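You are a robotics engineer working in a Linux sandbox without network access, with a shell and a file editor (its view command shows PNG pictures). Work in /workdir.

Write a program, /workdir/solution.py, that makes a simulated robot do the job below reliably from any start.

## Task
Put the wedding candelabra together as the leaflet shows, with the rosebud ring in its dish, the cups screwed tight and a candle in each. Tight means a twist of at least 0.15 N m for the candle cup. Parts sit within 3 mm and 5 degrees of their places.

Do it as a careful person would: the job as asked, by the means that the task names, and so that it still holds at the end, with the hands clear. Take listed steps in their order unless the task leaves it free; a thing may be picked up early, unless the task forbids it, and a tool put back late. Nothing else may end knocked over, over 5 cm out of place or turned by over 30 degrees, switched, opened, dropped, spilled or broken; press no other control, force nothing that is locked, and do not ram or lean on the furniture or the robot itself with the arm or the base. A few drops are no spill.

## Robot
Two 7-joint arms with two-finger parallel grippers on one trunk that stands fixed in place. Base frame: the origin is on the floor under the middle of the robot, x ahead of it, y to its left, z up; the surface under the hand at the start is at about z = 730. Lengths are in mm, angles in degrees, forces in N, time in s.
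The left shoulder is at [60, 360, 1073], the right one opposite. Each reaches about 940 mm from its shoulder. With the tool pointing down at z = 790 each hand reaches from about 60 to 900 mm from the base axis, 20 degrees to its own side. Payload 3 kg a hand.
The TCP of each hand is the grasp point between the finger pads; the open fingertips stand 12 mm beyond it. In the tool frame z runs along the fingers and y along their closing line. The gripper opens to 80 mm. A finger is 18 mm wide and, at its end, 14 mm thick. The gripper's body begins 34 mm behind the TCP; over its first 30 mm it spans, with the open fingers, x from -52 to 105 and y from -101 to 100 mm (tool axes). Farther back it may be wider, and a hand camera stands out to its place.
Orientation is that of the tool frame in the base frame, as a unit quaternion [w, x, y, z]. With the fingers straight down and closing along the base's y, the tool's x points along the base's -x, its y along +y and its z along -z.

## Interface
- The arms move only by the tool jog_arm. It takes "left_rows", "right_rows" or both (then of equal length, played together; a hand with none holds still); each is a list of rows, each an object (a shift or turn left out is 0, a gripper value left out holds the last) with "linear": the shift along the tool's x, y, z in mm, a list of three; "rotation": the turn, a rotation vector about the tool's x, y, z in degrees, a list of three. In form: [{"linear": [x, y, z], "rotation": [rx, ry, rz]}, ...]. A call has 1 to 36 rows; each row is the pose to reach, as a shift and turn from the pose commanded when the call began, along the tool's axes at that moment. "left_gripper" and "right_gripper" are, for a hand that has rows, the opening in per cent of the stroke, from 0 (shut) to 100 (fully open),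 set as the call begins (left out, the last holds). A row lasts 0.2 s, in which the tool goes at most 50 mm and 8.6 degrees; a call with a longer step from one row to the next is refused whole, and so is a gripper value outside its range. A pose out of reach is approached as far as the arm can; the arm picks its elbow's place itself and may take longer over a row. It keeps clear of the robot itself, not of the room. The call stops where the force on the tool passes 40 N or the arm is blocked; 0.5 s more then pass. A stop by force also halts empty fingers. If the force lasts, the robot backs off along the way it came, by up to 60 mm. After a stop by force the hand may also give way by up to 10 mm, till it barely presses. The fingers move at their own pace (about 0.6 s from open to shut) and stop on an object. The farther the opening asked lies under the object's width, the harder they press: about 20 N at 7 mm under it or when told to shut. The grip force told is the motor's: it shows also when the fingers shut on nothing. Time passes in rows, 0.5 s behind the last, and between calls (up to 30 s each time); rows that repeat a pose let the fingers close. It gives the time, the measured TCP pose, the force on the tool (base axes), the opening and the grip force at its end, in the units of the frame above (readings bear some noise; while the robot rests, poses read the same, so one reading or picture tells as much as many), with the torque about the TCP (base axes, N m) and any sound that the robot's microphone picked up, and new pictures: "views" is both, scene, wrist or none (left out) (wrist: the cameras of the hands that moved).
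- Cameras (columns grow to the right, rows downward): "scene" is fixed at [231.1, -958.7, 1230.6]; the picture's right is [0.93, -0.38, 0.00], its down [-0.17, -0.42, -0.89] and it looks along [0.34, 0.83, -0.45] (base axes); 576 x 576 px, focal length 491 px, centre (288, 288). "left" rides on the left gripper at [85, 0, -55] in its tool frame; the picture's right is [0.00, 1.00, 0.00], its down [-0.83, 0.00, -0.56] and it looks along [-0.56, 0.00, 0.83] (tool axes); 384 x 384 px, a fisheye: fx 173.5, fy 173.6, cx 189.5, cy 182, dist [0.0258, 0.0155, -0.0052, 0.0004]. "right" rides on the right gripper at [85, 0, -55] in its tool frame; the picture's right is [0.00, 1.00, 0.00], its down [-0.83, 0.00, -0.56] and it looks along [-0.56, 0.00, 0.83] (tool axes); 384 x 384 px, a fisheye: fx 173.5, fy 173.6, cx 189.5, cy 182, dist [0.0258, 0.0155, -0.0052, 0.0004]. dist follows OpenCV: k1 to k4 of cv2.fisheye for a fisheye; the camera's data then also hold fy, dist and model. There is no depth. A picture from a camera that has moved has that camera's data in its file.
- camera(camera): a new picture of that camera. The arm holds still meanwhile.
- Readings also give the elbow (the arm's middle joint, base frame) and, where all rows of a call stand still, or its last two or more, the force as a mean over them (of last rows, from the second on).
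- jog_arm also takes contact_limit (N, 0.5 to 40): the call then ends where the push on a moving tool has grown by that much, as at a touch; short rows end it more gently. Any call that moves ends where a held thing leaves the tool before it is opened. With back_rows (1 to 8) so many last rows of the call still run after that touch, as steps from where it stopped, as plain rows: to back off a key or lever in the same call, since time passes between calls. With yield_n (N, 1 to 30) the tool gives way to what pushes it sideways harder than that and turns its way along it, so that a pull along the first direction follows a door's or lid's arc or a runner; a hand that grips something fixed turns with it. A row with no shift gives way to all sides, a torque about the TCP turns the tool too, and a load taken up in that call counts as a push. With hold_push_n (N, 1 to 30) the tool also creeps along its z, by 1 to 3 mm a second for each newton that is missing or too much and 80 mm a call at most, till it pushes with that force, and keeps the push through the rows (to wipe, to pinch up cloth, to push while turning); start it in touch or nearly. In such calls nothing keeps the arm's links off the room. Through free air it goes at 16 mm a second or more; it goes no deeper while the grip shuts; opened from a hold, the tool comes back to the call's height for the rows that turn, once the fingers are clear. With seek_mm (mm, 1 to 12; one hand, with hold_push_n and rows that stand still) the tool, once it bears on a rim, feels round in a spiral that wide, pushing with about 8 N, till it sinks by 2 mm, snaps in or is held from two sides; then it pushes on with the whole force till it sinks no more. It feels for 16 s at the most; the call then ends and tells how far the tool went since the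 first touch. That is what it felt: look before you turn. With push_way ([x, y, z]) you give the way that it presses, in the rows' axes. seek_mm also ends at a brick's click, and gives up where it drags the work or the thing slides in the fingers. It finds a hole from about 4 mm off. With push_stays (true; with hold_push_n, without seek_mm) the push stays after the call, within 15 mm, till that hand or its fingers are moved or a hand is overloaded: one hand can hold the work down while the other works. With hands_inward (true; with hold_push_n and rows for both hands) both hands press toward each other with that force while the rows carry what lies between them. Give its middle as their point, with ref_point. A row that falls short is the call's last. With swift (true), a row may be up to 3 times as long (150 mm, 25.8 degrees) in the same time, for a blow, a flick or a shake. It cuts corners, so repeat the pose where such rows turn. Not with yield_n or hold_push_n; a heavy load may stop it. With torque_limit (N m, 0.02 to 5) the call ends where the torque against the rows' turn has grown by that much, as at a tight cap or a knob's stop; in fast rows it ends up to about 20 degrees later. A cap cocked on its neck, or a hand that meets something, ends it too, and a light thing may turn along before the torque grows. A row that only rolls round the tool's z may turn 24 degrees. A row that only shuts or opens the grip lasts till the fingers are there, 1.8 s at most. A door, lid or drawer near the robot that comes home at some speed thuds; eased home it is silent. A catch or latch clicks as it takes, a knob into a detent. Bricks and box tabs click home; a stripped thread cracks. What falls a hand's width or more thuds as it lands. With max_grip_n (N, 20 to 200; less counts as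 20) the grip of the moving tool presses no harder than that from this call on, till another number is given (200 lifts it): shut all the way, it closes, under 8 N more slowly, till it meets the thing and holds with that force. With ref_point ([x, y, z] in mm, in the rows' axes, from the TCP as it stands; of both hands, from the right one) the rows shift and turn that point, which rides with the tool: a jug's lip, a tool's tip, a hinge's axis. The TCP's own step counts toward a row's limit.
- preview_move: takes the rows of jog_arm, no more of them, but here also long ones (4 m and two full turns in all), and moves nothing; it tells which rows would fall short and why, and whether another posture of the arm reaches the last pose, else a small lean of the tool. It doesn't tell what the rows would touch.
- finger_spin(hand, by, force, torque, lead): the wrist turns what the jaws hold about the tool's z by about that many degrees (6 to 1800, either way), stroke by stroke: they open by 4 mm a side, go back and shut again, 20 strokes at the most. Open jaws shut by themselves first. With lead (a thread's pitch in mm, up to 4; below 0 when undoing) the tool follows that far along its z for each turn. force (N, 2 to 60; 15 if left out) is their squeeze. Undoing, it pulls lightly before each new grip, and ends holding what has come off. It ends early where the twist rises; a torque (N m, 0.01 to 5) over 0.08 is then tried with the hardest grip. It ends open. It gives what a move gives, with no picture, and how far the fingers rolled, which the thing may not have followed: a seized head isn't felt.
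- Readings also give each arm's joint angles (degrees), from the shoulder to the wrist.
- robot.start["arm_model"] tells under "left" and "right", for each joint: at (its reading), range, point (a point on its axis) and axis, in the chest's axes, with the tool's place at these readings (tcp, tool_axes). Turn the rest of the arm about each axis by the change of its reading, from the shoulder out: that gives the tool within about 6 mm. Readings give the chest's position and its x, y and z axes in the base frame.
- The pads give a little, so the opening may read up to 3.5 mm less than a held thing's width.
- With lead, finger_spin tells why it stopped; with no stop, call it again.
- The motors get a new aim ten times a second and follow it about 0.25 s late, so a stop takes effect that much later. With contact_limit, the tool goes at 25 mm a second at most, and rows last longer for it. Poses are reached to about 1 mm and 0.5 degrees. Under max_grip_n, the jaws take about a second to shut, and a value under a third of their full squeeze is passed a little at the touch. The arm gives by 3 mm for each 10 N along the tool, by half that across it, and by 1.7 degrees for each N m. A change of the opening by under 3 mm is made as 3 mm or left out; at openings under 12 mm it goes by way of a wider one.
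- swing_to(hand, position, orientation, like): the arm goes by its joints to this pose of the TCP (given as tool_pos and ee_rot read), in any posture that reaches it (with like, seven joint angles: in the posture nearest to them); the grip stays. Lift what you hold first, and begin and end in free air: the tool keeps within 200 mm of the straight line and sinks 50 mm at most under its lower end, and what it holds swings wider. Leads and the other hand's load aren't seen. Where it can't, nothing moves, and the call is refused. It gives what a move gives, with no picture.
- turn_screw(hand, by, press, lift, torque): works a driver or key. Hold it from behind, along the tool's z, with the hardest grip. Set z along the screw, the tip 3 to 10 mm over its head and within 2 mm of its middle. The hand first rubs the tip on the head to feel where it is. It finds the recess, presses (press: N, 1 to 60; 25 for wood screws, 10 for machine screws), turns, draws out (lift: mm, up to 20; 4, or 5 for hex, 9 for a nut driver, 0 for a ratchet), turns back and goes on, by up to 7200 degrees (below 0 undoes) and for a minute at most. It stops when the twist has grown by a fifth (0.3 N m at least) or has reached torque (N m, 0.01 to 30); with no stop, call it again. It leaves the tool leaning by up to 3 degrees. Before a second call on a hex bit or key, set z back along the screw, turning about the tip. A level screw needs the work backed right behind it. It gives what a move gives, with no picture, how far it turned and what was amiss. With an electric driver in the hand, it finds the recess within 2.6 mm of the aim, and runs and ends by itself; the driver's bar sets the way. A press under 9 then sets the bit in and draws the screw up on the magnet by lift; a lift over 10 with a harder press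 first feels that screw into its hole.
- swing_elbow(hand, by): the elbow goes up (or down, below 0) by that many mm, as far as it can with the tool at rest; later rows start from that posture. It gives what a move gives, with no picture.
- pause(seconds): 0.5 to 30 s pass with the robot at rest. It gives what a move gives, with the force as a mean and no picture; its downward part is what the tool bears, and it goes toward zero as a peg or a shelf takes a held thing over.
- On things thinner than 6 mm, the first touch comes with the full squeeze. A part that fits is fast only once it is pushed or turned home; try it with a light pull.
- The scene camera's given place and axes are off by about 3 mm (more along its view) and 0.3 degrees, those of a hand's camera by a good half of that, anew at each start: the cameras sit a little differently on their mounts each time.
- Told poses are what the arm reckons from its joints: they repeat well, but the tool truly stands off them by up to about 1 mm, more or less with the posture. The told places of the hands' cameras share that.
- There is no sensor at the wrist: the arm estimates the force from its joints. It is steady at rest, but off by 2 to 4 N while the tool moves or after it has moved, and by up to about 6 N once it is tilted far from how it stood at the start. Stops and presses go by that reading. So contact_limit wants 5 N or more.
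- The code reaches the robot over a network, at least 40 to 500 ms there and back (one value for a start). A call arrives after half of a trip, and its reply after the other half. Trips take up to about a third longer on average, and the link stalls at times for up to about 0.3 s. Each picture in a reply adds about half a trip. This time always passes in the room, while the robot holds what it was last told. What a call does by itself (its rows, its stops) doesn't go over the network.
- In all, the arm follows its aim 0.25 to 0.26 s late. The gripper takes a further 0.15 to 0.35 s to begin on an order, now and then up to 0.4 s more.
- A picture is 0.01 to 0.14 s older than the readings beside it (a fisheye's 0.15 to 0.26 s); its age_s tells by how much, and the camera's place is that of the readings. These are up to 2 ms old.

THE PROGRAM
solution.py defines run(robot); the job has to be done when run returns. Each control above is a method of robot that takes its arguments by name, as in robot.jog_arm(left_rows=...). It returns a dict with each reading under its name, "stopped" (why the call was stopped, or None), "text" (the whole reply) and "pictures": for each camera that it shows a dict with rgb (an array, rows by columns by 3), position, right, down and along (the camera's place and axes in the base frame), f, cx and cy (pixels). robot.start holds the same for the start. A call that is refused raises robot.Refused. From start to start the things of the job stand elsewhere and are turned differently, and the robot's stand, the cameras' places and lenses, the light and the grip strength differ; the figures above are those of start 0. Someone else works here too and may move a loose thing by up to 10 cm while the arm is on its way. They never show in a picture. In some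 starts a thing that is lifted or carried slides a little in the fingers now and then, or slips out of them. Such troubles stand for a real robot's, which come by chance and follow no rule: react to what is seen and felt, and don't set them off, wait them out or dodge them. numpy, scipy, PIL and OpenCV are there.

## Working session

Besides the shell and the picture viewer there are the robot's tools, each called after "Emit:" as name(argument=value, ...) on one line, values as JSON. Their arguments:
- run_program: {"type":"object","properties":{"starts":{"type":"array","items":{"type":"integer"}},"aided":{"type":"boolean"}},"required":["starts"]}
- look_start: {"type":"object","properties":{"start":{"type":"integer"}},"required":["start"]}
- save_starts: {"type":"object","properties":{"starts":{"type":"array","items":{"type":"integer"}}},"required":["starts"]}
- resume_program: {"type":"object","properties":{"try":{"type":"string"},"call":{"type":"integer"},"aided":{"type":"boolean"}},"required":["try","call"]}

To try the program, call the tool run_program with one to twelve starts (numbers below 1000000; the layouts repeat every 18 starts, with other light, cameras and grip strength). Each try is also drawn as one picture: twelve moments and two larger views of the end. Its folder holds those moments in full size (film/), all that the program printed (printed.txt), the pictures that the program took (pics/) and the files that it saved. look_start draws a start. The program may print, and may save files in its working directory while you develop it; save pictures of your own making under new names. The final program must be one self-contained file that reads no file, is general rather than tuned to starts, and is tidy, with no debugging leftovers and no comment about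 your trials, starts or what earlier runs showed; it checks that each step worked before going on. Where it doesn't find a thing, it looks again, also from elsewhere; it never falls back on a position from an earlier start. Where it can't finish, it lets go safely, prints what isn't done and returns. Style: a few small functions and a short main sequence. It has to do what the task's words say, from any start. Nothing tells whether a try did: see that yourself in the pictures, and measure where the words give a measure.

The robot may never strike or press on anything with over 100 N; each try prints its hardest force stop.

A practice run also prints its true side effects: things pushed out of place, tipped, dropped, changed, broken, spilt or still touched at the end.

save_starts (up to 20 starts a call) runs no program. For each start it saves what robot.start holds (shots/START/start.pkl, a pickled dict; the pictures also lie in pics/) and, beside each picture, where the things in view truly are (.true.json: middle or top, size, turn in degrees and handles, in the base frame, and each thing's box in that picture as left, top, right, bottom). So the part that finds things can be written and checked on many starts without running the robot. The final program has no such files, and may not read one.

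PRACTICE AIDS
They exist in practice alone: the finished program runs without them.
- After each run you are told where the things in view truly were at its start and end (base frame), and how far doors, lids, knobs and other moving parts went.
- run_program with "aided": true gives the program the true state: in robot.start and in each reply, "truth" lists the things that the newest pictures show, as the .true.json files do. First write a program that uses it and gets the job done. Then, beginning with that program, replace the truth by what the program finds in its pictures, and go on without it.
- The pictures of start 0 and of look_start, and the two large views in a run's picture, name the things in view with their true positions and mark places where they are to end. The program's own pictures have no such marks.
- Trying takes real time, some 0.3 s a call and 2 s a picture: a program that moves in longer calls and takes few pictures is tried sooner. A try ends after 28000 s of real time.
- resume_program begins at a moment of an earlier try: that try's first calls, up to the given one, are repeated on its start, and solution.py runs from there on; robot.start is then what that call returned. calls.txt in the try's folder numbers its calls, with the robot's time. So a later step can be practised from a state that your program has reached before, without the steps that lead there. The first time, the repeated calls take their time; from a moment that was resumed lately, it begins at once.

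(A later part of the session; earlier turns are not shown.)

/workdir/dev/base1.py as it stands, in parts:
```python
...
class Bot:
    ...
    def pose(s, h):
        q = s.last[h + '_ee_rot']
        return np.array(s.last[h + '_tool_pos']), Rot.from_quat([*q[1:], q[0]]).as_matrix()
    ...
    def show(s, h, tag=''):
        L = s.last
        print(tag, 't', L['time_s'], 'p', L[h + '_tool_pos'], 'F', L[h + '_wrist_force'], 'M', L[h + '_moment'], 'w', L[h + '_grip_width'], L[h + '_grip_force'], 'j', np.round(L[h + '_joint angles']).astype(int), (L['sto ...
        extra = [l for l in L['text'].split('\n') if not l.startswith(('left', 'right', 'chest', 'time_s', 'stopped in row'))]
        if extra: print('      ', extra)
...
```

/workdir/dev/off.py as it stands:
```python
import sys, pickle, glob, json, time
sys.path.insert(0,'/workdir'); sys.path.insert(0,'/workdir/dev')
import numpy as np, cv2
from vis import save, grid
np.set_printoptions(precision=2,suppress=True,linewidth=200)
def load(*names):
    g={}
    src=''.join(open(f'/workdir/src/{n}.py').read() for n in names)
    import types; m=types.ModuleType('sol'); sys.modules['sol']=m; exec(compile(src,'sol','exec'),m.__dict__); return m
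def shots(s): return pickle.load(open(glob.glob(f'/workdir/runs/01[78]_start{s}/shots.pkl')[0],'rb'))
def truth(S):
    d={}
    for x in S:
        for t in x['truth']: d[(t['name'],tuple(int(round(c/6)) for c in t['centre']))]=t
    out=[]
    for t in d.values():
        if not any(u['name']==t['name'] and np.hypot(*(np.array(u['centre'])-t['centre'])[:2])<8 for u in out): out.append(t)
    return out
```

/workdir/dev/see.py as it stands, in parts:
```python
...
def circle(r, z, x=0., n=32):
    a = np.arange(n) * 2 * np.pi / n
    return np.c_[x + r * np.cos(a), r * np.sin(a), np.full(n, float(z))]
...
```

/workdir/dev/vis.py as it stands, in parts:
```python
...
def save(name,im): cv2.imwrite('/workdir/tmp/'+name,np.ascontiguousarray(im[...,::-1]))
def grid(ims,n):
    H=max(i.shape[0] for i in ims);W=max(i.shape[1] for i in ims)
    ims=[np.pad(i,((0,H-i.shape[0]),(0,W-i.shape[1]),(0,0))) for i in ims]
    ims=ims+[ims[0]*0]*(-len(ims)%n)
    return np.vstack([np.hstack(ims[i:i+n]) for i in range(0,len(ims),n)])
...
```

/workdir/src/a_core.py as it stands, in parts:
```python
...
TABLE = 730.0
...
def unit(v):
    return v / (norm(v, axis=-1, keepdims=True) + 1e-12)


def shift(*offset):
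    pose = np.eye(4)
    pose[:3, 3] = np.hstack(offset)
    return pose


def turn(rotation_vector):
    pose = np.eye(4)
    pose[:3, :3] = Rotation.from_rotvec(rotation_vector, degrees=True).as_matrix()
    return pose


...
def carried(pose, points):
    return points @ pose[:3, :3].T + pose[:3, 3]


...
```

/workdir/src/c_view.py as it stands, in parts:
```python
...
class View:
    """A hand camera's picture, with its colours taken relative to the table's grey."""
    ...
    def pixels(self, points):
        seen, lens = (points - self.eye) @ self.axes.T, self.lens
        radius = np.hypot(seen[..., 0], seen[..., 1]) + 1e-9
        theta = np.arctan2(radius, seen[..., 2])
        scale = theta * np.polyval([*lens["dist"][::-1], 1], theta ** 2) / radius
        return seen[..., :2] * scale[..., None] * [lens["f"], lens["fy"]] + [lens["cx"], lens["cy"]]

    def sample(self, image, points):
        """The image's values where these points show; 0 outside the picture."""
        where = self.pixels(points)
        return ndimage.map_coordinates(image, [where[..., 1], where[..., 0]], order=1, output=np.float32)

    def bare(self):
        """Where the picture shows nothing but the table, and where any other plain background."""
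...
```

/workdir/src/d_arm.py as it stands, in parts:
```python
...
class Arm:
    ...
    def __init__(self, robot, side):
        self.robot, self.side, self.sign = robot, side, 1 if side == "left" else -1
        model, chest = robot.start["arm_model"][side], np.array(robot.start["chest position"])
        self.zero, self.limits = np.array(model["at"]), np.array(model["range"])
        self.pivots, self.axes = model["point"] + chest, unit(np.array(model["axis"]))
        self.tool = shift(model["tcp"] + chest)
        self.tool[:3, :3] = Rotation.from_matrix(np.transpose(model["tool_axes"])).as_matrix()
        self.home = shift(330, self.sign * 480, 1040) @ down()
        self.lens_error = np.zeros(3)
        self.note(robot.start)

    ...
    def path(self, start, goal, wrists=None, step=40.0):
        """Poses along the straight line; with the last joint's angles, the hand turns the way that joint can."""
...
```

View /workdir/tmp/a.png

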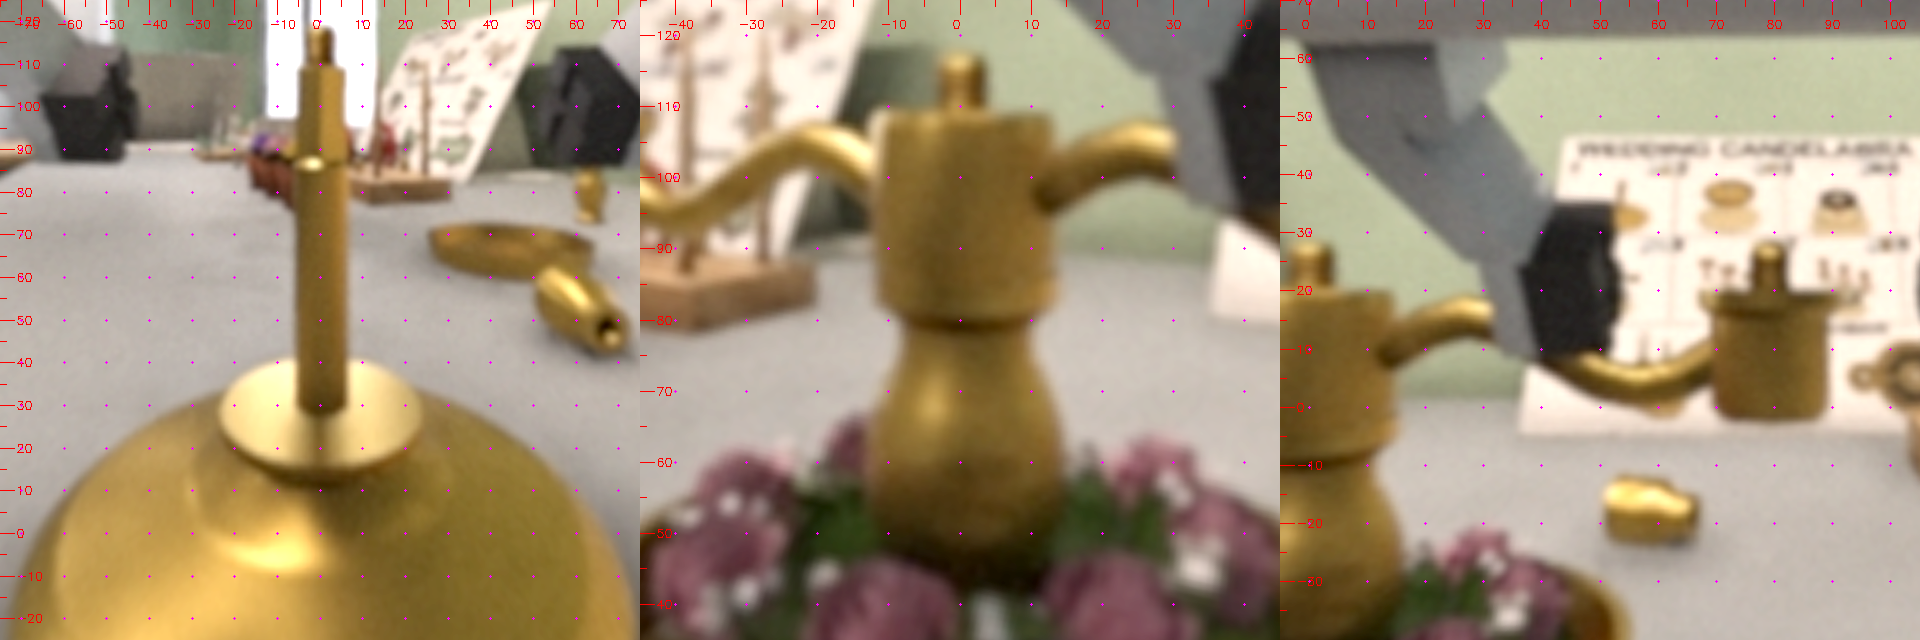

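```bash
cd /workdir && cat > src/b_shapes.py <<'E'

# ---------------------------------------------------------------- the parts, as unions of convex pieces

def lathe(*runs, x=0.0):
    """A turned shape about the z axis; each run of (radius, height) pairs is one convex piece."""
    round_about = np.exp(2j * np.pi * np.arange(32) / 32)
    return [np.vstack([np.c_[x + r * round_about.real, r * round_about.imag, np.full(32, z)] for r, z in run])
            for run in runs]


def block(xs, ys, zs, gap=10.0):
    """Points on the faces of a box."""
    ticks = [np.linspace(low, high, int((high - low) / gap) + 2) for low, high in (xs, ys, zs)]
    points = np.array(list(itertools.product(*ticks)))
    return points[((points == points.min(0)) | (points == points.max(0))).any(1)]


def bar_shape():
    pieces = lathe([(12.5, 0), (12.5, 22)])
    ball = 3.6 * unit(block((-1, 1), (-1, 1), (-1, 1), 1.5))
    for side in (-1, 1):
        pieces += lathe([(10, 0), (10, 20)], [(12.5, 20), (12.5, 22)], [(3, 22), (3, 30)], x=side * ARM)
        bends = [ball + [side * x, 0, z] for x, z in ((12, 12), (24, 17), (46, 7), (56, 5), (68, 9))]
        pieces += [np.vstack(pair) for pair in zip(bends, bends[1:])]
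    return pieces


ARM = 78.0
SHAPES = {
    "foot": lathe([(63.5, 0), (63.5, 6), (55, 12), (30, 20)], [(22, 20), (22, 32)], [(6.3, 32), (6.3, 87)],
                  [(5.5, 87), (5.5, 110)], [(3, 110), (3, 119)]),
    "dish": lathe([(50, 0), (53.5, 16)]),
    "ring": lathe([(36, 0), (43, 6), (44, 14), (40, 23)]),
    "sleeve": lathe([(12.7, 0), (12.7, 7)], [(9, 7), (12.5, 17), (14, 27), (12.5, 37), (9, 47)],
                    [(12.7, 47), (12.7, 54)]),
    "bar": bar_shape(),
    "pan": lathe([(12, 0), (25, 3.5), (25, 12)]),
    "cup": lathe([(9, 0), (9, 8)], [(9, 8), (14.2, 14), (14.5, 36)]),
    "candle": lathe([(10.3, 0), (10.3, 92), (4, 106)]),
    "rack": [block((-95, 95), (-30, 30), (0, 34), 30)],
}
E
cat > tmp/t.py <<'E'
import sys; sys.path.insert(0,'dev')
from off import *
m=load('a_core','b_shapes','c_view')
D={}
rng=np.random.default_rng(0)
for s in range(18):
    S=[x for x in shots(s) if x['tag']=='survey']; T=truth(S)
    for x in S:
        v=m.View(x['pic'],np.zeros(3))
        for t in T:
            c=np.array(t['centre']); d=c-v.eye
            if np.hypot(*d[:2])>200: continue
            n=t['name']; a=rng.uniform(0,6.3,30); circ=np.c_[np.cos(a),np.sin(a),0*a]; w=np.radians(t['yaw']); ax=np.array([np.cos(w),np.sin(w),0])
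            if 'cup' in n: P=c+circ*8
            elif 'dish' in n or 'pan' in n: P=c+circ*18
            elif 'ring' in n: P=c+circ*33
            elif 'candle rack' in n: P=c+[0,0,17]+ax*rng.uniform(-85,85,(30,1))+np.cross(ax,[0,0,1])*24*np.sign(np.cross(ax,[0,0,1])@-d)
            elif 'taper' in n: P=c+circ*3+np.array([0,0,1])*rng.uniform(0,35,(30,1))
            else: continue
            uv=v.pixels(P)
            if (uv[:,1]>215).any(): continue
            D.setdefault(n,[]).append(np.stack([v.sample(v.rgb[...,k],P) for k in range(3)],1))
        tb,_=v.bare(); tb=m.ndimage.binary_erosion(tb,iterations=3); tb[215:]=0
        if tb.any(): D.setdefault('table',[]).append(v.rgb[tb][::200])
for n,v in D.items():
    v=np.vstack(v); R,G,B=v.T; q=lambda a:np.percentile(a,[2,15,50,85,98])
    print(n,len(v)); print('   lum',q(v.mean(1)),'y',q((R+G)/2-B),'sat',q(((R+G)/2-B)/((R+G)/2+.1))); print('   hue',q((R-G)/(R-B+1e-3)),'green',q((G-(R+B)/2)/(v.mean(1)+.1)),'ptp',q(np.ptp(v,axis=1)/(v.mean(1)+.1)))
E
python3 tmp/t.py
```

```text
table 51678
   lum [0.79 0.92 1.02 1.11 1.21] y [-0.03 -0.02 -0.    0.01  0.03] sat [-0.03 -0.01 -0.    0.01  0.02]
   hue [-10.72  -0.98   0.32   1.66  11.26] green [-0.03 -0.01 -0.    0.01  0.02] ptp [0.   0.01 0.01 0.02 0.05]
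flower dish 1320
   lum [0.5  0.64 0.92 1.68 2.02] y [0.45 0.53 0.69 0.99 1.07] sat [0.25 0.47 0.57 0.59 0.61]
   hue [-0.01  0.24  0.31  0.32  0.34] green [0.13 0.15 0.16 0.17 0.2 ] ptp [0.27 0.63 0.83 0.87 0.9 ]
candle cup 4140
   lum [0.38 0.48 0.6  1.07 1.7 ] y [0.34 0.43 0.52 0.69 0.84] sat [0.36 0.49 0.57 0.63 0.68]
   hue [0.2  0.26 0.3  0.33 0.37] green [0.1  0.13 0.16 0.2  0.24] ptp [0.47 0.68 0.83 0.93 1.05]
rosebud ring 1230
   lum [0.26 0.37 0.53 0.7  0.93] y [0.05 0.08 0.11 0.14 0.19] sat [0.06 0.11 0.17 0.25 0.34]
   hue [-0.45 -0.07  0.67  1.07  1.24] green [-0.26 -0.19 -0.04  0.11  0.24] ptp [0.07 0.17 0.31 0.4  0.5 ]
drip pan 3900
   lum [0.36 0.43 0.78 1.59 2.07] y [0.33 0.4  0.59 0.88 1.  ] sat [0.21 0.44 0.57 0.62 0.69]
   hue [-0.03  0.25  0.3   0.33  0.35] green [0.1  0.13 0.15 0.19 0.24] ptp [0.25 0.6  0.84 0.93 1.05]
taper candle 3660
   lum [0.85 0.94 1.1  1.27 1.4 ] y [0.13 0.15 0.17 0.2  0.23] sat [0.1  0.11 0.14 0.17 0.21]
   hue [0.1  0.24 0.33 0.4  0.46] green [0.01 0.02 0.03 0.05 0.08] ptp [0.12 0.14 0.17 0.22 0.27]
candle rack 1470
   lum [0.59 0.68 0.93 1.13 1.26] y [0.29 0.34 0.4  0.44 0.48] sat [0.29 0.31 0.34 0.39 0.42]
   hue [0.43 0.45 0.47 0.49 0.51] green [-0.01  0.    0.01  0.03  0.04] ptp [0.43 0.46 0.5  0.59 0.63]
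```

```bash
cd /workdir && cat > tmp/t.py <<'E'
import sys; sys.path.insert(0,'dev')
from off import *
m=load('a_core','b_shapes','c_view')
ims=[]
for s,side,tag in ((3,'right','cal'),(7,'left','cal'),(11,'right','cal')):
    x=[x for x in shots(s) if x['tag']==tag and x['side']==side][0]
    v=m.View(x['pic'],np.zeros(3)); k=9; x0,y0=135,205
    im=cv2.resize(np.clip(v.rgb[y0:y0+75,x0:x0+70]**.8*170,0,255).astype(np.uint8),None,fx=k,fy=k,interpolation=cv2.INTER_CUBIC)
    w=x['width']/2
    for (ys,zs,col) in (((-w-10,-w),(-6,12),(255,0,0)),):
        C=np.array([[a,b,c] for a in(-9,9) for b in ys for c in zs],float)
        uv=(v.pixels(m.carried(x['pose'],C))-[x0,y0]+.5)*k
        for i in range(8):
            for j in range(i):
                if bin(i^j).count('1')==1: cv2.line(im,tuple(uv[i].astype(int)),tuple(uv[j].astype(int)),col,1)
    ims.append(im); print(x['width'])
save('a.png',grid(ims,3))
E
python3 tmp/t.py
```

```text
30.4
29.8
30.2
```

View /workdir/tmp/a.png

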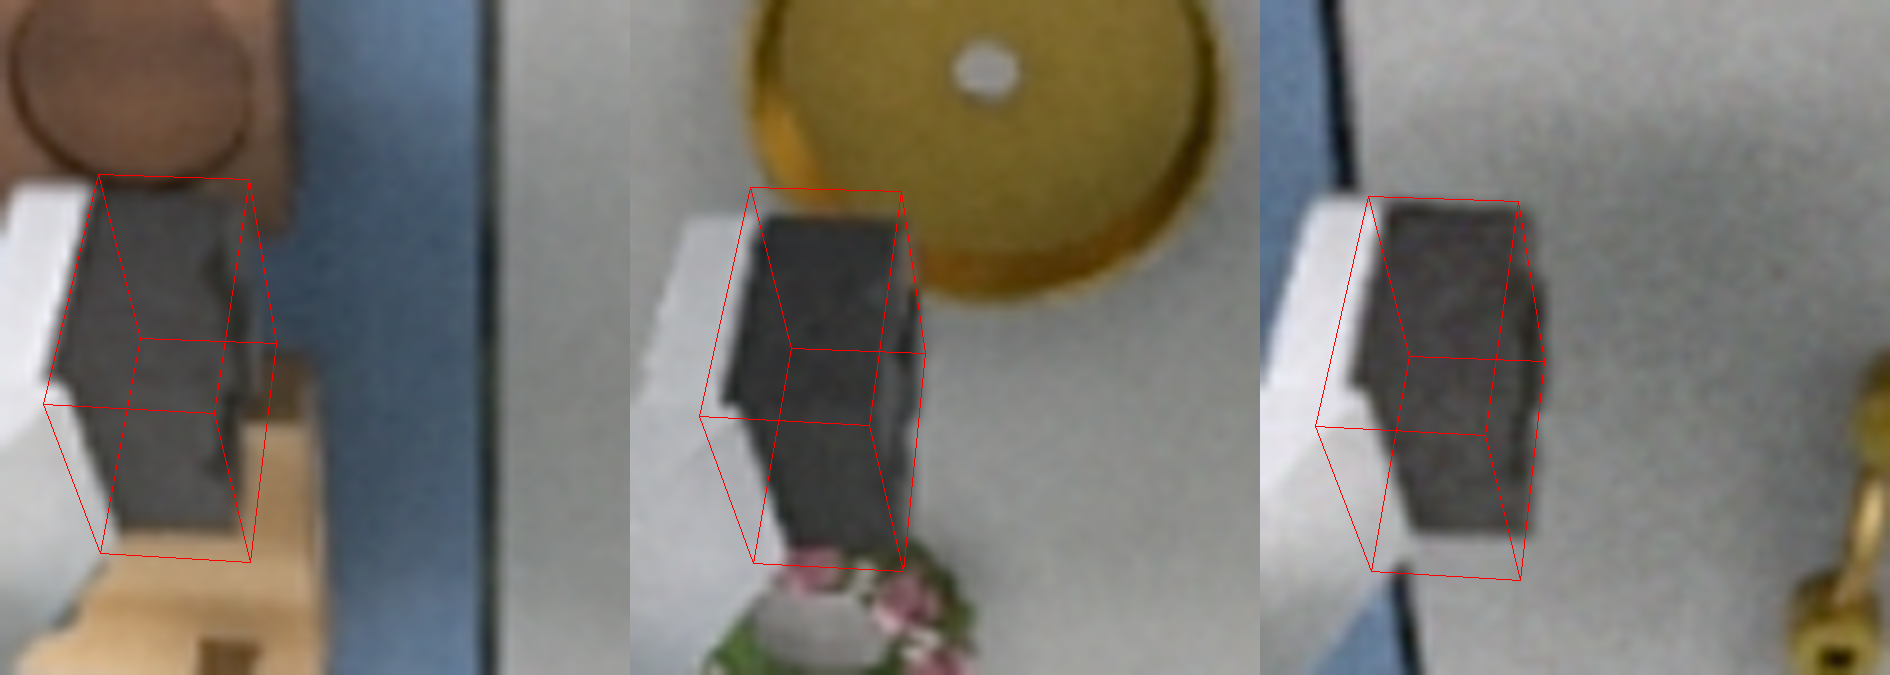

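```bash
cd /workdir && cat >> src/b_shapes.py <<'E'
UPRIGHT = np.eye(4)
RESTS = {kind: [UPRIGHT] for kind in SHAPES} | {
    "sleeve": [UPRIGHT, shift(0, 0, 14) @ turn(90 * Y)],
    "cup": [UPRIGHT, shift(0, 0, 14.5) @ turn(90 * Y)],
    "candle": [shift(0, 0, 10.5) @ turn(90 * Y)],
}
COLOURS = {"brass": ("foot", "dish", "sleeve", "bar", "pan", "cup"), "flowers": ("ring",), "wood": ("rack",),
           "wax": ("candle",)}


def fingers(opening):
    """Both fingers in the tool frame."""
    tip, root = block((-9, 9), (0, 14), (-4, 12), 7), block((-10, 10), (6, 26), (-34, -22))
    finger = [tip, np.vstack([tip[tip[:, 2] < -3], root])]
    return [(piece + opening / 2 * Y) * [1, side, 1] for piece in finger for side in (-1, 1)]


def pads(opening):
    return [(block((-8.5, 8.5), (0.7, 8.7), (-4.5, 12), 20) + opening / 2 * Y) * [1, side, 1] for side in (-1, 1)]


@dataclass(eq=False)
class Thing:
    kind: str
    pose: np.ndarray
    score: float = 0.0

    def pieces(self):
        return [carried(self.pose, piece) for piece in SHAPES[self.kind]]

    def middle(self):
        return carried(self.pose, MIDDLES[self.kind])


MIDDLES = {kind: np.vstack(pieces)[:, 2].max() * (0.15 if kind == "foot" else 0.5) * Z
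           for kind, pieces in SHAPES.items()}
SPANS = {kind: np.ptp(np.vstack(pieces), axis=0) for kind, pieces in SHAPES.items()}

E
cat > src/c_view.py <<'E'

# ---------------------------------------------------------------- pictures

class View:
    """A hand camera's picture, with its colours taken relative to the table's grey."""

    def __init__(self, picture, lens_error, tool, opening):
        self.lens, self.tool, self.opening = picture, tool, opening
        self.axes = np.array([picture["right"], picture["down"], picture["along"]])
        self.eye = picture["position"] + tool[:3, :3] @ lens_error
        rgb = picture["rgb"].astype(np.float32) + 1
        some = rgb[30:230:3, 60:330:3].reshape(-1, 3)
        tint = np.abs(np.log(some / some.mean(1, keepdims=True))).max(1)
        self.rgb = rgb / np.median(some[tint < max(0.16, np.percentile(tint, 20))], 0)
        self.chroma = np.ptp(self.rgb, axis=2)
        rows, columns = np.indices(self.chroma.shape)
        across, below = columns - picture["cx"], rows - picture["cy"]
        self.in_frame = (np.hypot(across, below) < 200) & (below < 112 - 0.0011 * across ** 2)
        self.in_frame[:3] = self.in_frame[:, :3] = self.in_frame[:, -3:] = False
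        self.open = self.in_frame & ~self.cover([carried(tool, piece) for piece in fingers(opening)])

    def bent(self, theta):
        return theta * np.polyval([*self.lens["dist"][::-1], 1], theta ** 2)

    def pixels(self, points):
        seen, lens = (points - self.eye) @ self.axes.T, self.lens
        radius = np.hypot(seen[..., 0], seen[..., 1]) + 1e-9
        scale = self.bent(np.arctan2(radius, seen[..., 2])) / radius
        return seen[..., :2] * scale[..., None] * [lens["f"], lens["fy"]] + [lens["cx"], lens["cy"]]

    def spot(self, mask, height):
        """Where the ray through the middle of a mask meets this height."""
        moments, lens, thetas = cv2.moments(mask.view(np.uint8)), self.lens, np.linspace(0, 1.5, 100)
        flat = np.array([moments["m10"], moments["m01"]]) / max(moments["m00"], 1) - [lens["cx"], lens["cy"]]
        theta = np.interp(norm(flat) / lens["f"], self.bent(thetas), thetas)
        ray = np.r_[np.sin(theta) * unit(flat), np.cos(theta)] @ self.axes
        return self.eye + ray * (height - self.eye[2]) / min(ray[2], -0.05)

    def sample(self, image, points):
        """The image's values where these points show; 0 outside the picture."""
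        where = self.pixels(points)
        return ndimage.map_coordinates(image, [where[..., 1], where[..., 0]], order=1, output=np.float32)

    def cover(self, pieces):
        """The pixels that these convex pieces cover."""
        mask = np.zeros(self.chroma.shape, np.uint8)
        for piece in pieces:
            cv2.fillConvexPoly(mask, cv2.convexHull(np.int32(16 * self.pixels(piece))), 1, shift=4)
        return mask.view(bool)

    def coloured(self, colour):
        red, green, blue = np.moveaxis(cv2.GaussianBlur(self.rgb, (0, 0), 0.7), 2, 0)
        light = (red + green + blue) / 3 + 0.1
        warmth, redness = (red - blue) / light, (red - green) / np.maximum(red - blue, 0.01)
        mask = {"brass": (warmth > 0.36) & (redness < 0.4) & (redness > 0.1) | (warmth > 0.15) & (light > 1.8),
                "wood": (warmth > 0.3) & (redness > 0.41) & (redness < 0.58),
                "wax": (warmth > 0.1) & (warmth < 0.3) & (light > 0.85),
                "flowers": (light < 0.95) & (self.chroma > 0.13 * light) & (warmth > -0.05) & (warmth < 0.5)
                & ((redness < 0.1) | (redness > 0.62))}[colour]
        return ndimage.binary_closing(mask, iterations=3 if colour == "flowers" else 1) & self.open

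    def bare(self):
        """Where the picture shows nothing but a table top."""
        tone = np.log(cv2.GaussianBlur(self.rgb, (0, 0), 1.0) + 0.1)
        slope = np.hypot(cv2.Sobel(tone, -1, 1, 0), cv2.Sobel(tone, -1, 0, 1)).max(2) / 8
        plain = ndimage.binary_opening((slope < 0.028) & self.open)
        labels, count = ndimage.label(plain & (np.ptp(tone, axis=2) < 0.16))
        grey_top = labels == 1 + np.argmax(np.bincount(labels.ravel(), minlength=count + 2)[1:])
        blue_top = plain & (tone[..., 2] - tone[..., 0] > 0.3)
        return ndimage.binary_dilation(grey_top | blue_top, iterations=2)


def outline(view, pieces):
    """Points along the silhouette of convex pieces, about a pixel apart, and their outward normals."""
    along = unit(pieces[0].mean(0) - view.eye)
    across = unit(np.cross(along, view.axes[1] + 0.1))
    basis = view.lens["f"] * np.array([across, np.cross(along, across)]).T
    points, normals, walls = [], [], []
    for piece in pieces:
        rays = piece - view.eye
        flat = rays @ basis / np.maximum(rays @ along, 1)[:, None]
        ring = cv2.convexHull(np.float32(flat), returnPoints=False)[:, 0]
        ring = np.r_[ring, ring[0]]
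        corners, sides = rays[ring[:-1]], np.diff(rays[ring], axis=0)
        walls.append(unit(np.cross(sides, corners)))
        lengths = np.r_[0, np.cumsum(norm(np.diff(flat[ring], axis=0), axis=1))]
        at = np.interp(np.arange(0.5, lengths[-1], 1.2), lengths, np.arange(len(lengths)))
        points.append(corners[at.astype(int)] + (at % 1)[:, None] * sides[at.astype(int)])
        normals.append(walls[-1][at.astype(int)])
    points, normals = np.vstack(points), np.vstack(normals)
    outermost = np.all([((points + 0.3 * normals) @ wall.T).max(1) > 0 for wall in walls], axis=0)
    return points[outermost] + view.eye, normals[outermost]


def edges(view, image, points, normals, reach):
    """For each outline point: how many pixels farther out the image drops, whether that drop is clear,
    and whether the picture can't tell, because the point is hidden or lies before another thing."""
    steps = np.arange(-reach - 2, reach + 2.1, 0.5)
    pixel = norm(points - view.eye, axis=1) / view.lens["f"]
    profiles = view.sample(image, points[:, None] + (pixel[:, None] * steps)[..., None] * normals[:, None])
    drops = -ndimage.gaussian_filter1d(profiles, 1.0, order=1, mode="nearest")
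    rows = np.arange(len(points))
    best = 4 + np.argmax((drops * np.exp(-0.5 * (steps / reach) ** 2))[:, 4:-4], 1)
    before, peak, after = (drops[rows, best + k] for k in (-1, 0, 1))
    offsets = steps[best] + 0.5 * np.clip((before - after) / np.minimum(2 * (before - 2 * peak + after), -1e-6), -1, 1)
    inside, outside = profiles[rows, best - 4], profiles[rows, best + 4]
    shown = view.sample(view.open if image is view.chroma else view.in_frame, points) > 0.9
    clear = shown & (inside - outside > 0.07) & (outside < 0.5 * inside)
    return offsets, pixel, clear, ~shown | ~clear & (outside > 0.12)


def match(views, pieces, frame, doubt, images=None, reaches=(6, 4, 3, 2, 2)):
    """Moves the pieces till their outline lies on the pictures' edges; gives that motion and a score up to 1.

    doubt tells how far they may be off: three shifts and three turns, in the axes of frame."""
    local, moved, doubt = [carried(inv(frame), piece) for piece in pieces], frame, np.array(doubt, float)
    total = np.zeros(7)
    for reach in reaches:
        found = []
        for view, image in zip(views, images or [view.chroma for view in views]):
            points, normals = outline(view, [carried(moved, piece) for piece in local])
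            offsets, pixel, clear, hidden = edges(view, image, points, normals, reach)
            slopes = np.c_[normals @ moved[:3, :3], np.radians(np.cross(points - moved[:3, 3], normals)) @ moved[:3, :3]]
            found.append((np.c_[slopes * doubt / pixel[:, None], np.full(len(pixel), 0.3)], offsets, clear, hidden))
        slopes, offsets, clear, hidden = map(np.concatenate, zip(*found))
        step = np.zeros(7)
        for spread in (0.5, 0.3, 0.2, 0.2):
            weights = clear / (1 + ((offsets - slopes @ step) / (spread * reach)) ** 2)
            step = np.linalg.solve(slopes.T @ (slopes * weights[:, None]) + np.eye(7), slopes.T @ (weights * offsets) - total)
        total[:6] += step[:6]
        moved = moved @ shift(step[:3] * doubt[:3]) @ turn(step[3:6] * doubt[3:])
    hits = clear & (np.abs(offsets - slopes[:, :6] @ step[:6]) < 1.0)
    return moved @ inv(frame), hits.sum() / (len(hits) - 0.6 * hidden.sum() + 1)


def lens_error(views):
    """How far the camera sits from its told place, from where the dark finger pads show."""
    shifts = []
    for view in views:
        dark = np.maximum(0, 0.8 - view.rgb.mean(2))
        pieces = [carried(view.tool, pad) for pad in pads(view.opening)]
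        motion, _ = match([view], pieces, view.tool, (2, 2, 2, 0, 0, 0), [dark], (4, 3, 2, 2))
        shifts.append((inv(view.tool) @ motion @ view.tool)[:3, 3])
    return -np.median(shifts, 0)


def refined(thing, views, doubt=(8, 8, 0.3, 0, 0, 15)):
    motion, score = match(views, thing.pieces(), shift(thing.middle()), doubt)
    return Thing(thing.kind, motion @ thing.pose, score)


def guesses(view, blob, kinds):
    """The things lying on the table that would look most like this blob."""
    _, _, wide, high = cv2.boundingRect(blob.view(np.uint8))
    size = np.hypot(wide, high) * norm(view.spot(blob, TABLE + 15) - view.eye) / view.lens["f"]
    found = []
    for kind in kinds:
        if not 0.5 < size / norm(SPANS[kind]) < 1.5:
            continue
        for rest in RESTS[kind]:
            round_one = rest is UPRIGHT and kind not in ("bar", "rack")
            options = []
            for yaw in [0] if round_one else range(0, 360, 30) if kind in ("cup", "candle") else range(0, 180, 10):
                thing = Thing(kind, shift(TABLE * Z) @ turn(yaw * Z) @ rest)
                place = view.spot(blob, thing.middle()[2])
                thing.pose = shift(place - thing.middle()) @ thing.pose
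                thing.pose = shift(place - view.spot(view.cover(thing.pieces()) & view.open, place[2])) @ thing.pose
                cover = view.cover(thing.pieces()) & view.open
                thing.score = np.count_nonzero(cover & blob) / np.count_nonzero(cover | blob)
                options.append(thing)
            found += sorted(options, key=lambda t: -t.score)[:3]
    return sorted([t for t in found if t.score > 0.4], key=lambda t: -t.score)[:6]


def witnesses(views, point):
    """The views that show a point best."""
    showing = [view for view in views if view.sample(view.open, point[None])[0] > 0.9]
    return sorted(showing, key=lambda view: norm(view.eye - point))[:4]


def detect(views, reach=260.0):
    """The parts and the candle rack that lie on the table within reach of the cameras."""
    blobs = []
    for view, colour in itertools.product(views, COLOURS):
        labels, _ = ndimage.label(view.coloured(colour), np.ones((3, 3)))
        for label in np.flatnonzero(np.bincount(labels.ravel())[1:] > 30) + 1:
            blob = labels == label
            spot = view.spot(blob, TABLE + 15)
            if norm((spot - view.eye)[:2]) < reach:
                blobs.append((norm(spot - view.eye), view, colour, ndimage.binary_fill_holes(blob), spot))
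    found = []
    for _, view, colour, blob, spot in sorted(blobs, key=lambda entry: entry[0]):
        if any(t.score > 0.8 and t.kind in COLOURS[colour] and norm(t.middle() - spot) < SPANS[t.kind][0] / 2
               for t in found):
            continue
        fits = [refined(t, witnesses(views, t.middle()) or [view]) for t in guesses(view, blob, COLOURS[colour])]
        found += sorted(fits, key=lambda t: t.score)[-1:]
    kept = []
    for thing in sorted(found, key=lambda t: -t.score):
        if thing.score > 0.5 and all(norm(thing.middle() - other.middle()) > (SPANS[thing.kind][1] + SPANS[other.kind][1]) * 0.4 for other in kept):
            kept.append(thing)
    return kept

E
cat >> dev/off.py <<'E'
def views(m, s, cal=True):
    S=[x for x in shots(s) if x['tag']=='survey']; V=[]; E={}
    for side in ('left','right'):
        W=[m.View(x['pic'],np.zeros(3),x['pose'],x['width']) for x in S if x['side']==side]
        E[side]=m.lens_error(W) if cal else np.zeros(3)
        V+=[m.View(x['pic'],E[side],x['pose'],x['width']) for x in S if x['side']==side]
    return V,E,truth(S)
NAMES={'foot':'candelabra foot','dish':'flower dish','ring':'rosebud ring','sleeve':'column sleeve','bar':'candelabra arm bar','pan':'drip pan','cup':'candle cup','candle':'taper candle','rack':'candle rack'}
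def draw(m,view,pieces,size=None,n=400,c=None):
    A=np.vstack(pieces); c=(A.max(0)+A.min(0))/2 if c is None else c; size=size or np.linalg.norm(np.ptp(A,axis=0))*1.15
    ez=m.unit(c-view.eye); ex=m.unit(np.cross(view.axes[1],ez)); ey=np.cross(ez,ex); d=np.linalg.norm(c-view.eye)
    u=(np.arange(n)+.5-n/2)*size/n; px=view.pixels(c+u[None,:,None]*ex+u[:,None,None]*ey).astype(np.float32)
    im=np.clip(cv2.remap(view.rgb.astype(np.float32),px[...,0],px[...,1],cv2.INTER_CUBIC)*150,0,255).astype(np.uint8)
    for q in m.outline(view,pieces)[0][::2]:
        q=q-view.eye; q=q*d/(q@ez); cv2.circle(im,(int(n/2+q@ex*n/size),int(n/2+q@ey*n/size)),1,(0,0,255),-1)
    return im
E
cat > tmp/t.py <<'E'
import sys; sys.path.insert(0,'dev')
from off import *
m=load('a_core','b_shapes','c_view')
for s in map(int,sys.argv[1:]):
    t0=time.time(); V,E,T=views(m,s); t1=time.time(); D=m.detect(V); print(s,E,'time %.1f %.1f'%(t1-t0,time.time()-t1))
    for d in D:
        c=d.middle(); near=[t for t in T if t['name']==NAMES[d.kind] and np.hypot(*(c-t['centre'])[:2])<12]
        print('  ',d.kind,c,'%.2f'%d.score,'up' if d.pose[2,2]>.9 else 'lying', (c-near[0]['centre'])[:2] if near else '?????')
E
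python3 tmp/t.py 9 0
```

```text
9 {'left': array([ 0.38,  0.02, -1.44]), 'right': array([ 2.27, -0.31, -1.92])} time 0.5 3.9
   cup [589.97 -74.88 744.41] 0.93 lying [-2.03  1.12]
   sleeve [447.57 162.98 757.1 ] 0.92 up [-1.43 -0.02]
   dish [614.69 260.54 737.98] 0.91 up [-1.31  0.54]
   cup [ 825.72 -177.05  744.71] 0.91 lying [-2.28  1.95]
   pan [442.47  51.33 735.99] 0.90 up [-1.53  0.33]
   rack [ 743.04 -129.36  747.4 ] 0.89 up [-1.96  0.64]
   bar [ 640.54 -397.03  744.92] 0.88 up [-1.46  0.97]
   cup [ 737.9  -265.91  744.59] 0.86 lying [-2.1   1.09]
   pan [ 639.62 -248.67  735.96] 0.86 up [-2.38  0.33]
   pan [502.18 -43.35 736.14] 0.72 up [-2.82  0.65]
   foot [613.31  84.06 747.51] 0.64 up [0.31 0.06]
   ring [757.39 247.38 741.28] 0.60 up [ 0.39 -0.62]
0 {'left': array([-0.64,  0.91,  2.34]), 'right': array([-0.66,  1.21,  0.79])} time 0.6 6.1
   sleeve [792.56 178.1  756.84] 0.94 up [-0.44 -0.9 ]
   pan [ 596.09 -221.68  736.  ] 0.90 up [-1.91  0.32]
   cup [ 658.16 -487.94  744.32] 0.79 lying [1.16 0.06]
   cup [ 434.39 -302.99  744.65] 0.78 lying [-1.61  1.01]
   bar [ 631.23 -408.43  744.88] 0.78 up [-0.77  0.57]
   pan [ 560.88 -511.33  735.92] 0.78 up [-0.12  0.67]
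   dish [631.79  89.98 737.93] 0.76 up [-2.21 -1.02]
   rack [ 699.27 -268.32  746.47] 0.76 up [0.27 0.68]
   cup [575.36 -31.96 744.56] 0.75 lying [-1.64  0.04]
   foot [434.02 -95.76 748.47] 0.60 up [-1.98  0.24]
   ring [ 740.97 -100.85  741.26] 0.56 up [0.97 1.15]
   pan [ 931.96 -385.43  736.04] 0.53 up [1.96 2.57]
   pan [ 421.91 -758.16  736.1 ] 0.53 up ?????
```

```bash
cd /workdir; ls; ls src dev tmp runs; wc -l src/*; cat src/a_core.py src/b_shapes.py
```

```text
dev
layouts.py
pics
runs
shots
solution.py
src
start0
tmp
dev:
base0.py
base1.py
cuplib.py
e1.py
e10.py
e11.py
e12.py
e13.py
e14.py
e2.py
e3.py
e4.py
e5.py
e6.py
e7.py
e8.py
e9.py
kin.py
off.py
s1.py
see.py
vis.py

runs:
002_start0
003_start0
004_start0
005_start0
006_start0
007_start0
008_start0
009_start0
010_start0
011_start0
012_start0
013_start0
014_start0
015_start0
016_start0
017_start1
017_start2
017_start3
017_start4
017_start5
017_start6
017_start7
017_start8
017_start9
018_start0
018_start10
018_start11
018_start12
018_start13
018_start14
018_start15
018_start16
018_start17

src:
a_core.py
b_shapes.py
c_view.py
d_arm.py

tmp:
a.png
b.png
c.png
lay.png
m0.png
m1.png
m2.png
t.py
   70 src/a_core.py
   79 src/b_shapes.py
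  203 src/c_view.py
  109 src/d_arm.py
  461 total
"""Puts the wedding candelabra together, as its leaflet shows.

The hand cameras find the parts by their outlines and map what stands around them. Each part is
taken with a grip that suits both the place where it lies and its seat, is set on by touch, and is
looked at before the next one. Lengths are in mm, angles in degrees, poses are 4 x 4 matrices.
"""
import itertools
from dataclasses import dataclass

import cv2
import numpy as np
from numpy.linalg import inv, norm
from scipy import ndimage
from scipy.spatial.transform import Rotation

TABLE = 730.0
X, Y, Z = np.eye(3)


class GiveUp(Exception):
    """The job can't be taken any further."""


# ---------------------------------------------------------------- geometry

def unit(v):
    return v / (norm(v, axis=-1, keepdims=True) + 1e-12)


def shift(*offset):
    pose = np.eye(4)
    pose[:3, 3] = np.hstack(offset)
    return pose


def turn(rotation_vector):
    pose = np.eye(4)
    pose[:3, :3] = Rotation.from_rotvec(rotation_vector, degrees=True).as_matrix()
    return pose


def rotation_of(pose):
    return Rotation.from_matrix(pose[:3, :3]).as_rotvec(degrees=True)


def down(yaw=0.0, pitch=0.0):
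    """The fingers point down; a pitch above 0 lifts the camera's side of the hand."""
    return turn(yaw * Z) @ turn((180 + pitch) * Y)


def carried(pose, points):
    return points @ pose[:3, :3].T + pose[:3, 3]


def bearing(v):
    return np.degrees(np.arctan2(v[1], v[0]))


def angle(a, b):
    return np.degrees(np.arccos(np.clip(unit(a) @ unit(b), -1, 1)))


def wrapped(degrees, period=360):
    return (degrees + period / 2) % period - period / 2


def apart(a, b):
    """The level distance between two poses."""
    return norm(a[:2, 3] - b[:2, 3])


# ---------------------------------------------------------------- the parts, as unions of convex pieces

def lathe(*runs, x=0.0):
    """A turned shape about the z axis; each run of (radius, height) pairs is one convex piece."""
    round_about = np.exp(2j * np.pi * np.arange(32) / 32)
    return [np.vstack([np.c_[x + r * round_about.real, r * round_about.imag, np.full(32, z)] for r, z in run])
            for run in runs]


def block(xs, ys, zs, gap=10.0):
    """Points on the faces of a box."""
    ticks = [np.linspace(low, high, int((high - low) / gap) + 2) for low, high in (xs, ys, zs)]
    points = np.array(list(itertools.product(*ticks)))
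    return points[((points == points.min(0)) | (points == points.max(0))).any(1)]


def bar_shape():
    pieces = lathe([(12.5, 0), (12.5, 22)])
    ball = 3.6 * unit(block((-1, 1), (-1, 1), (-1, 1), 1.5))
    for side in (-1, 1):
        pieces += lathe([(10, 0), (10, 20)], [(12.5, 20), (12.5, 22)], [(3, 22), (3, 30)], x=side * ARM)
        bends = [ball + [side * x, 0, z] for x, z in ((12, 12), (24, 17), (46, 7), (56, 5), (68, 9))]
        pieces += [np.vstack(pair) for pair in zip(bends, bends[1:])]
    return pieces


ARM = 78.0
SHAPES = {
    "foot": lathe([(63.5, 0), (63.5, 6), (55, 12), (30, 20)], [(22, 20), (22, 32)], [(6.3, 32), (6.3, 87)],
                  [(5.5, 87), (5.5, 110)], [(3, 110), (3, 119)]),
    "dish": lathe([(50, 0), (53.5, 16)]),
    "ring": lathe([(36, 0), (43, 6), (44, 14), (40, 23)]),
    "sleeve": lathe([(12.7, 0), (12.7, 7)], [(9, 7), (12.5, 17), (14, 27), (12.5, 37), (9, 47)],
                    [(12.7, 47), (12.7, 54)]),
    "bar": bar_shape(),
    "pan": lathe([(12, 0), (25, 3.5), (25, 12)]),
    "cup": lathe([(9, 0), (9, 8)], [(9, 8), (14.2, 14), (14.5, 36)]),
    "candle": lathe([(10.3, 0), (10.3, 92), (4, 106)]),
    "rack": [block((-95, 95), (-30, 30), (0, 34), 30)],
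}
UPRIGHT = np.eye(4)
RESTS = {kind: [UPRIGHT] for kind in SHAPES} | {
    "sleeve": [UPRIGHT, shift(0, 0, 14) @ turn(90 * Y)],
    "cup": [UPRIGHT, shift(0, 0, 14.5) @ turn(90 * Y)],
    "candle": [shift(0, 0, 10.5) @ turn(90 * Y)],
}
COLOURS = {"brass": ("foot", "dish", "sleeve", "bar", "pan", "cup"), "flowers": ("ring",), "wood": ("rack",),
           "wax": ("candle",)}


def fingers(opening):
    """Both fingers in the tool frame."""
    tip, root = block((-9, 9), (0, 14), (-4, 12), 7), block((-10, 10), (6, 26), (-34, -22))
    finger = [tip, np.vstack([tip[tip[:, 2] < -3], root])]
    return [(piece + opening / 2 * Y) * [1, side, 1] for piece in finger for side in (-1, 1)]


def pads(opening):
    return [(block((-8.5, 8.5), (0.7, 8.7), (-4.5, 12), 20) + opening / 2 * Y) * [1, side, 1] for side in (-1, 1)]


@dataclass(eq=False)
class Thing:
    kind: str
    pose: np.ndarray
    score: float = 0.0

    def pieces(self):
        return [carried(self.pose, piece) for piece in SHAPES[self.kind]]

    def middle(self):
        return carried(self.pose, MIDDLES[self.kind])


MIDDLES = {kind: np.vstack(pieces)[:, 2].max() * (0.15 if kind == "foot" else 0.5) * Z
           for kind, pieces in SHAPES.items()}
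SPANS = {kind: np.ptp(np.vstack(pieces), axis=0) for kind, pieces in SHAPES.items()}
```

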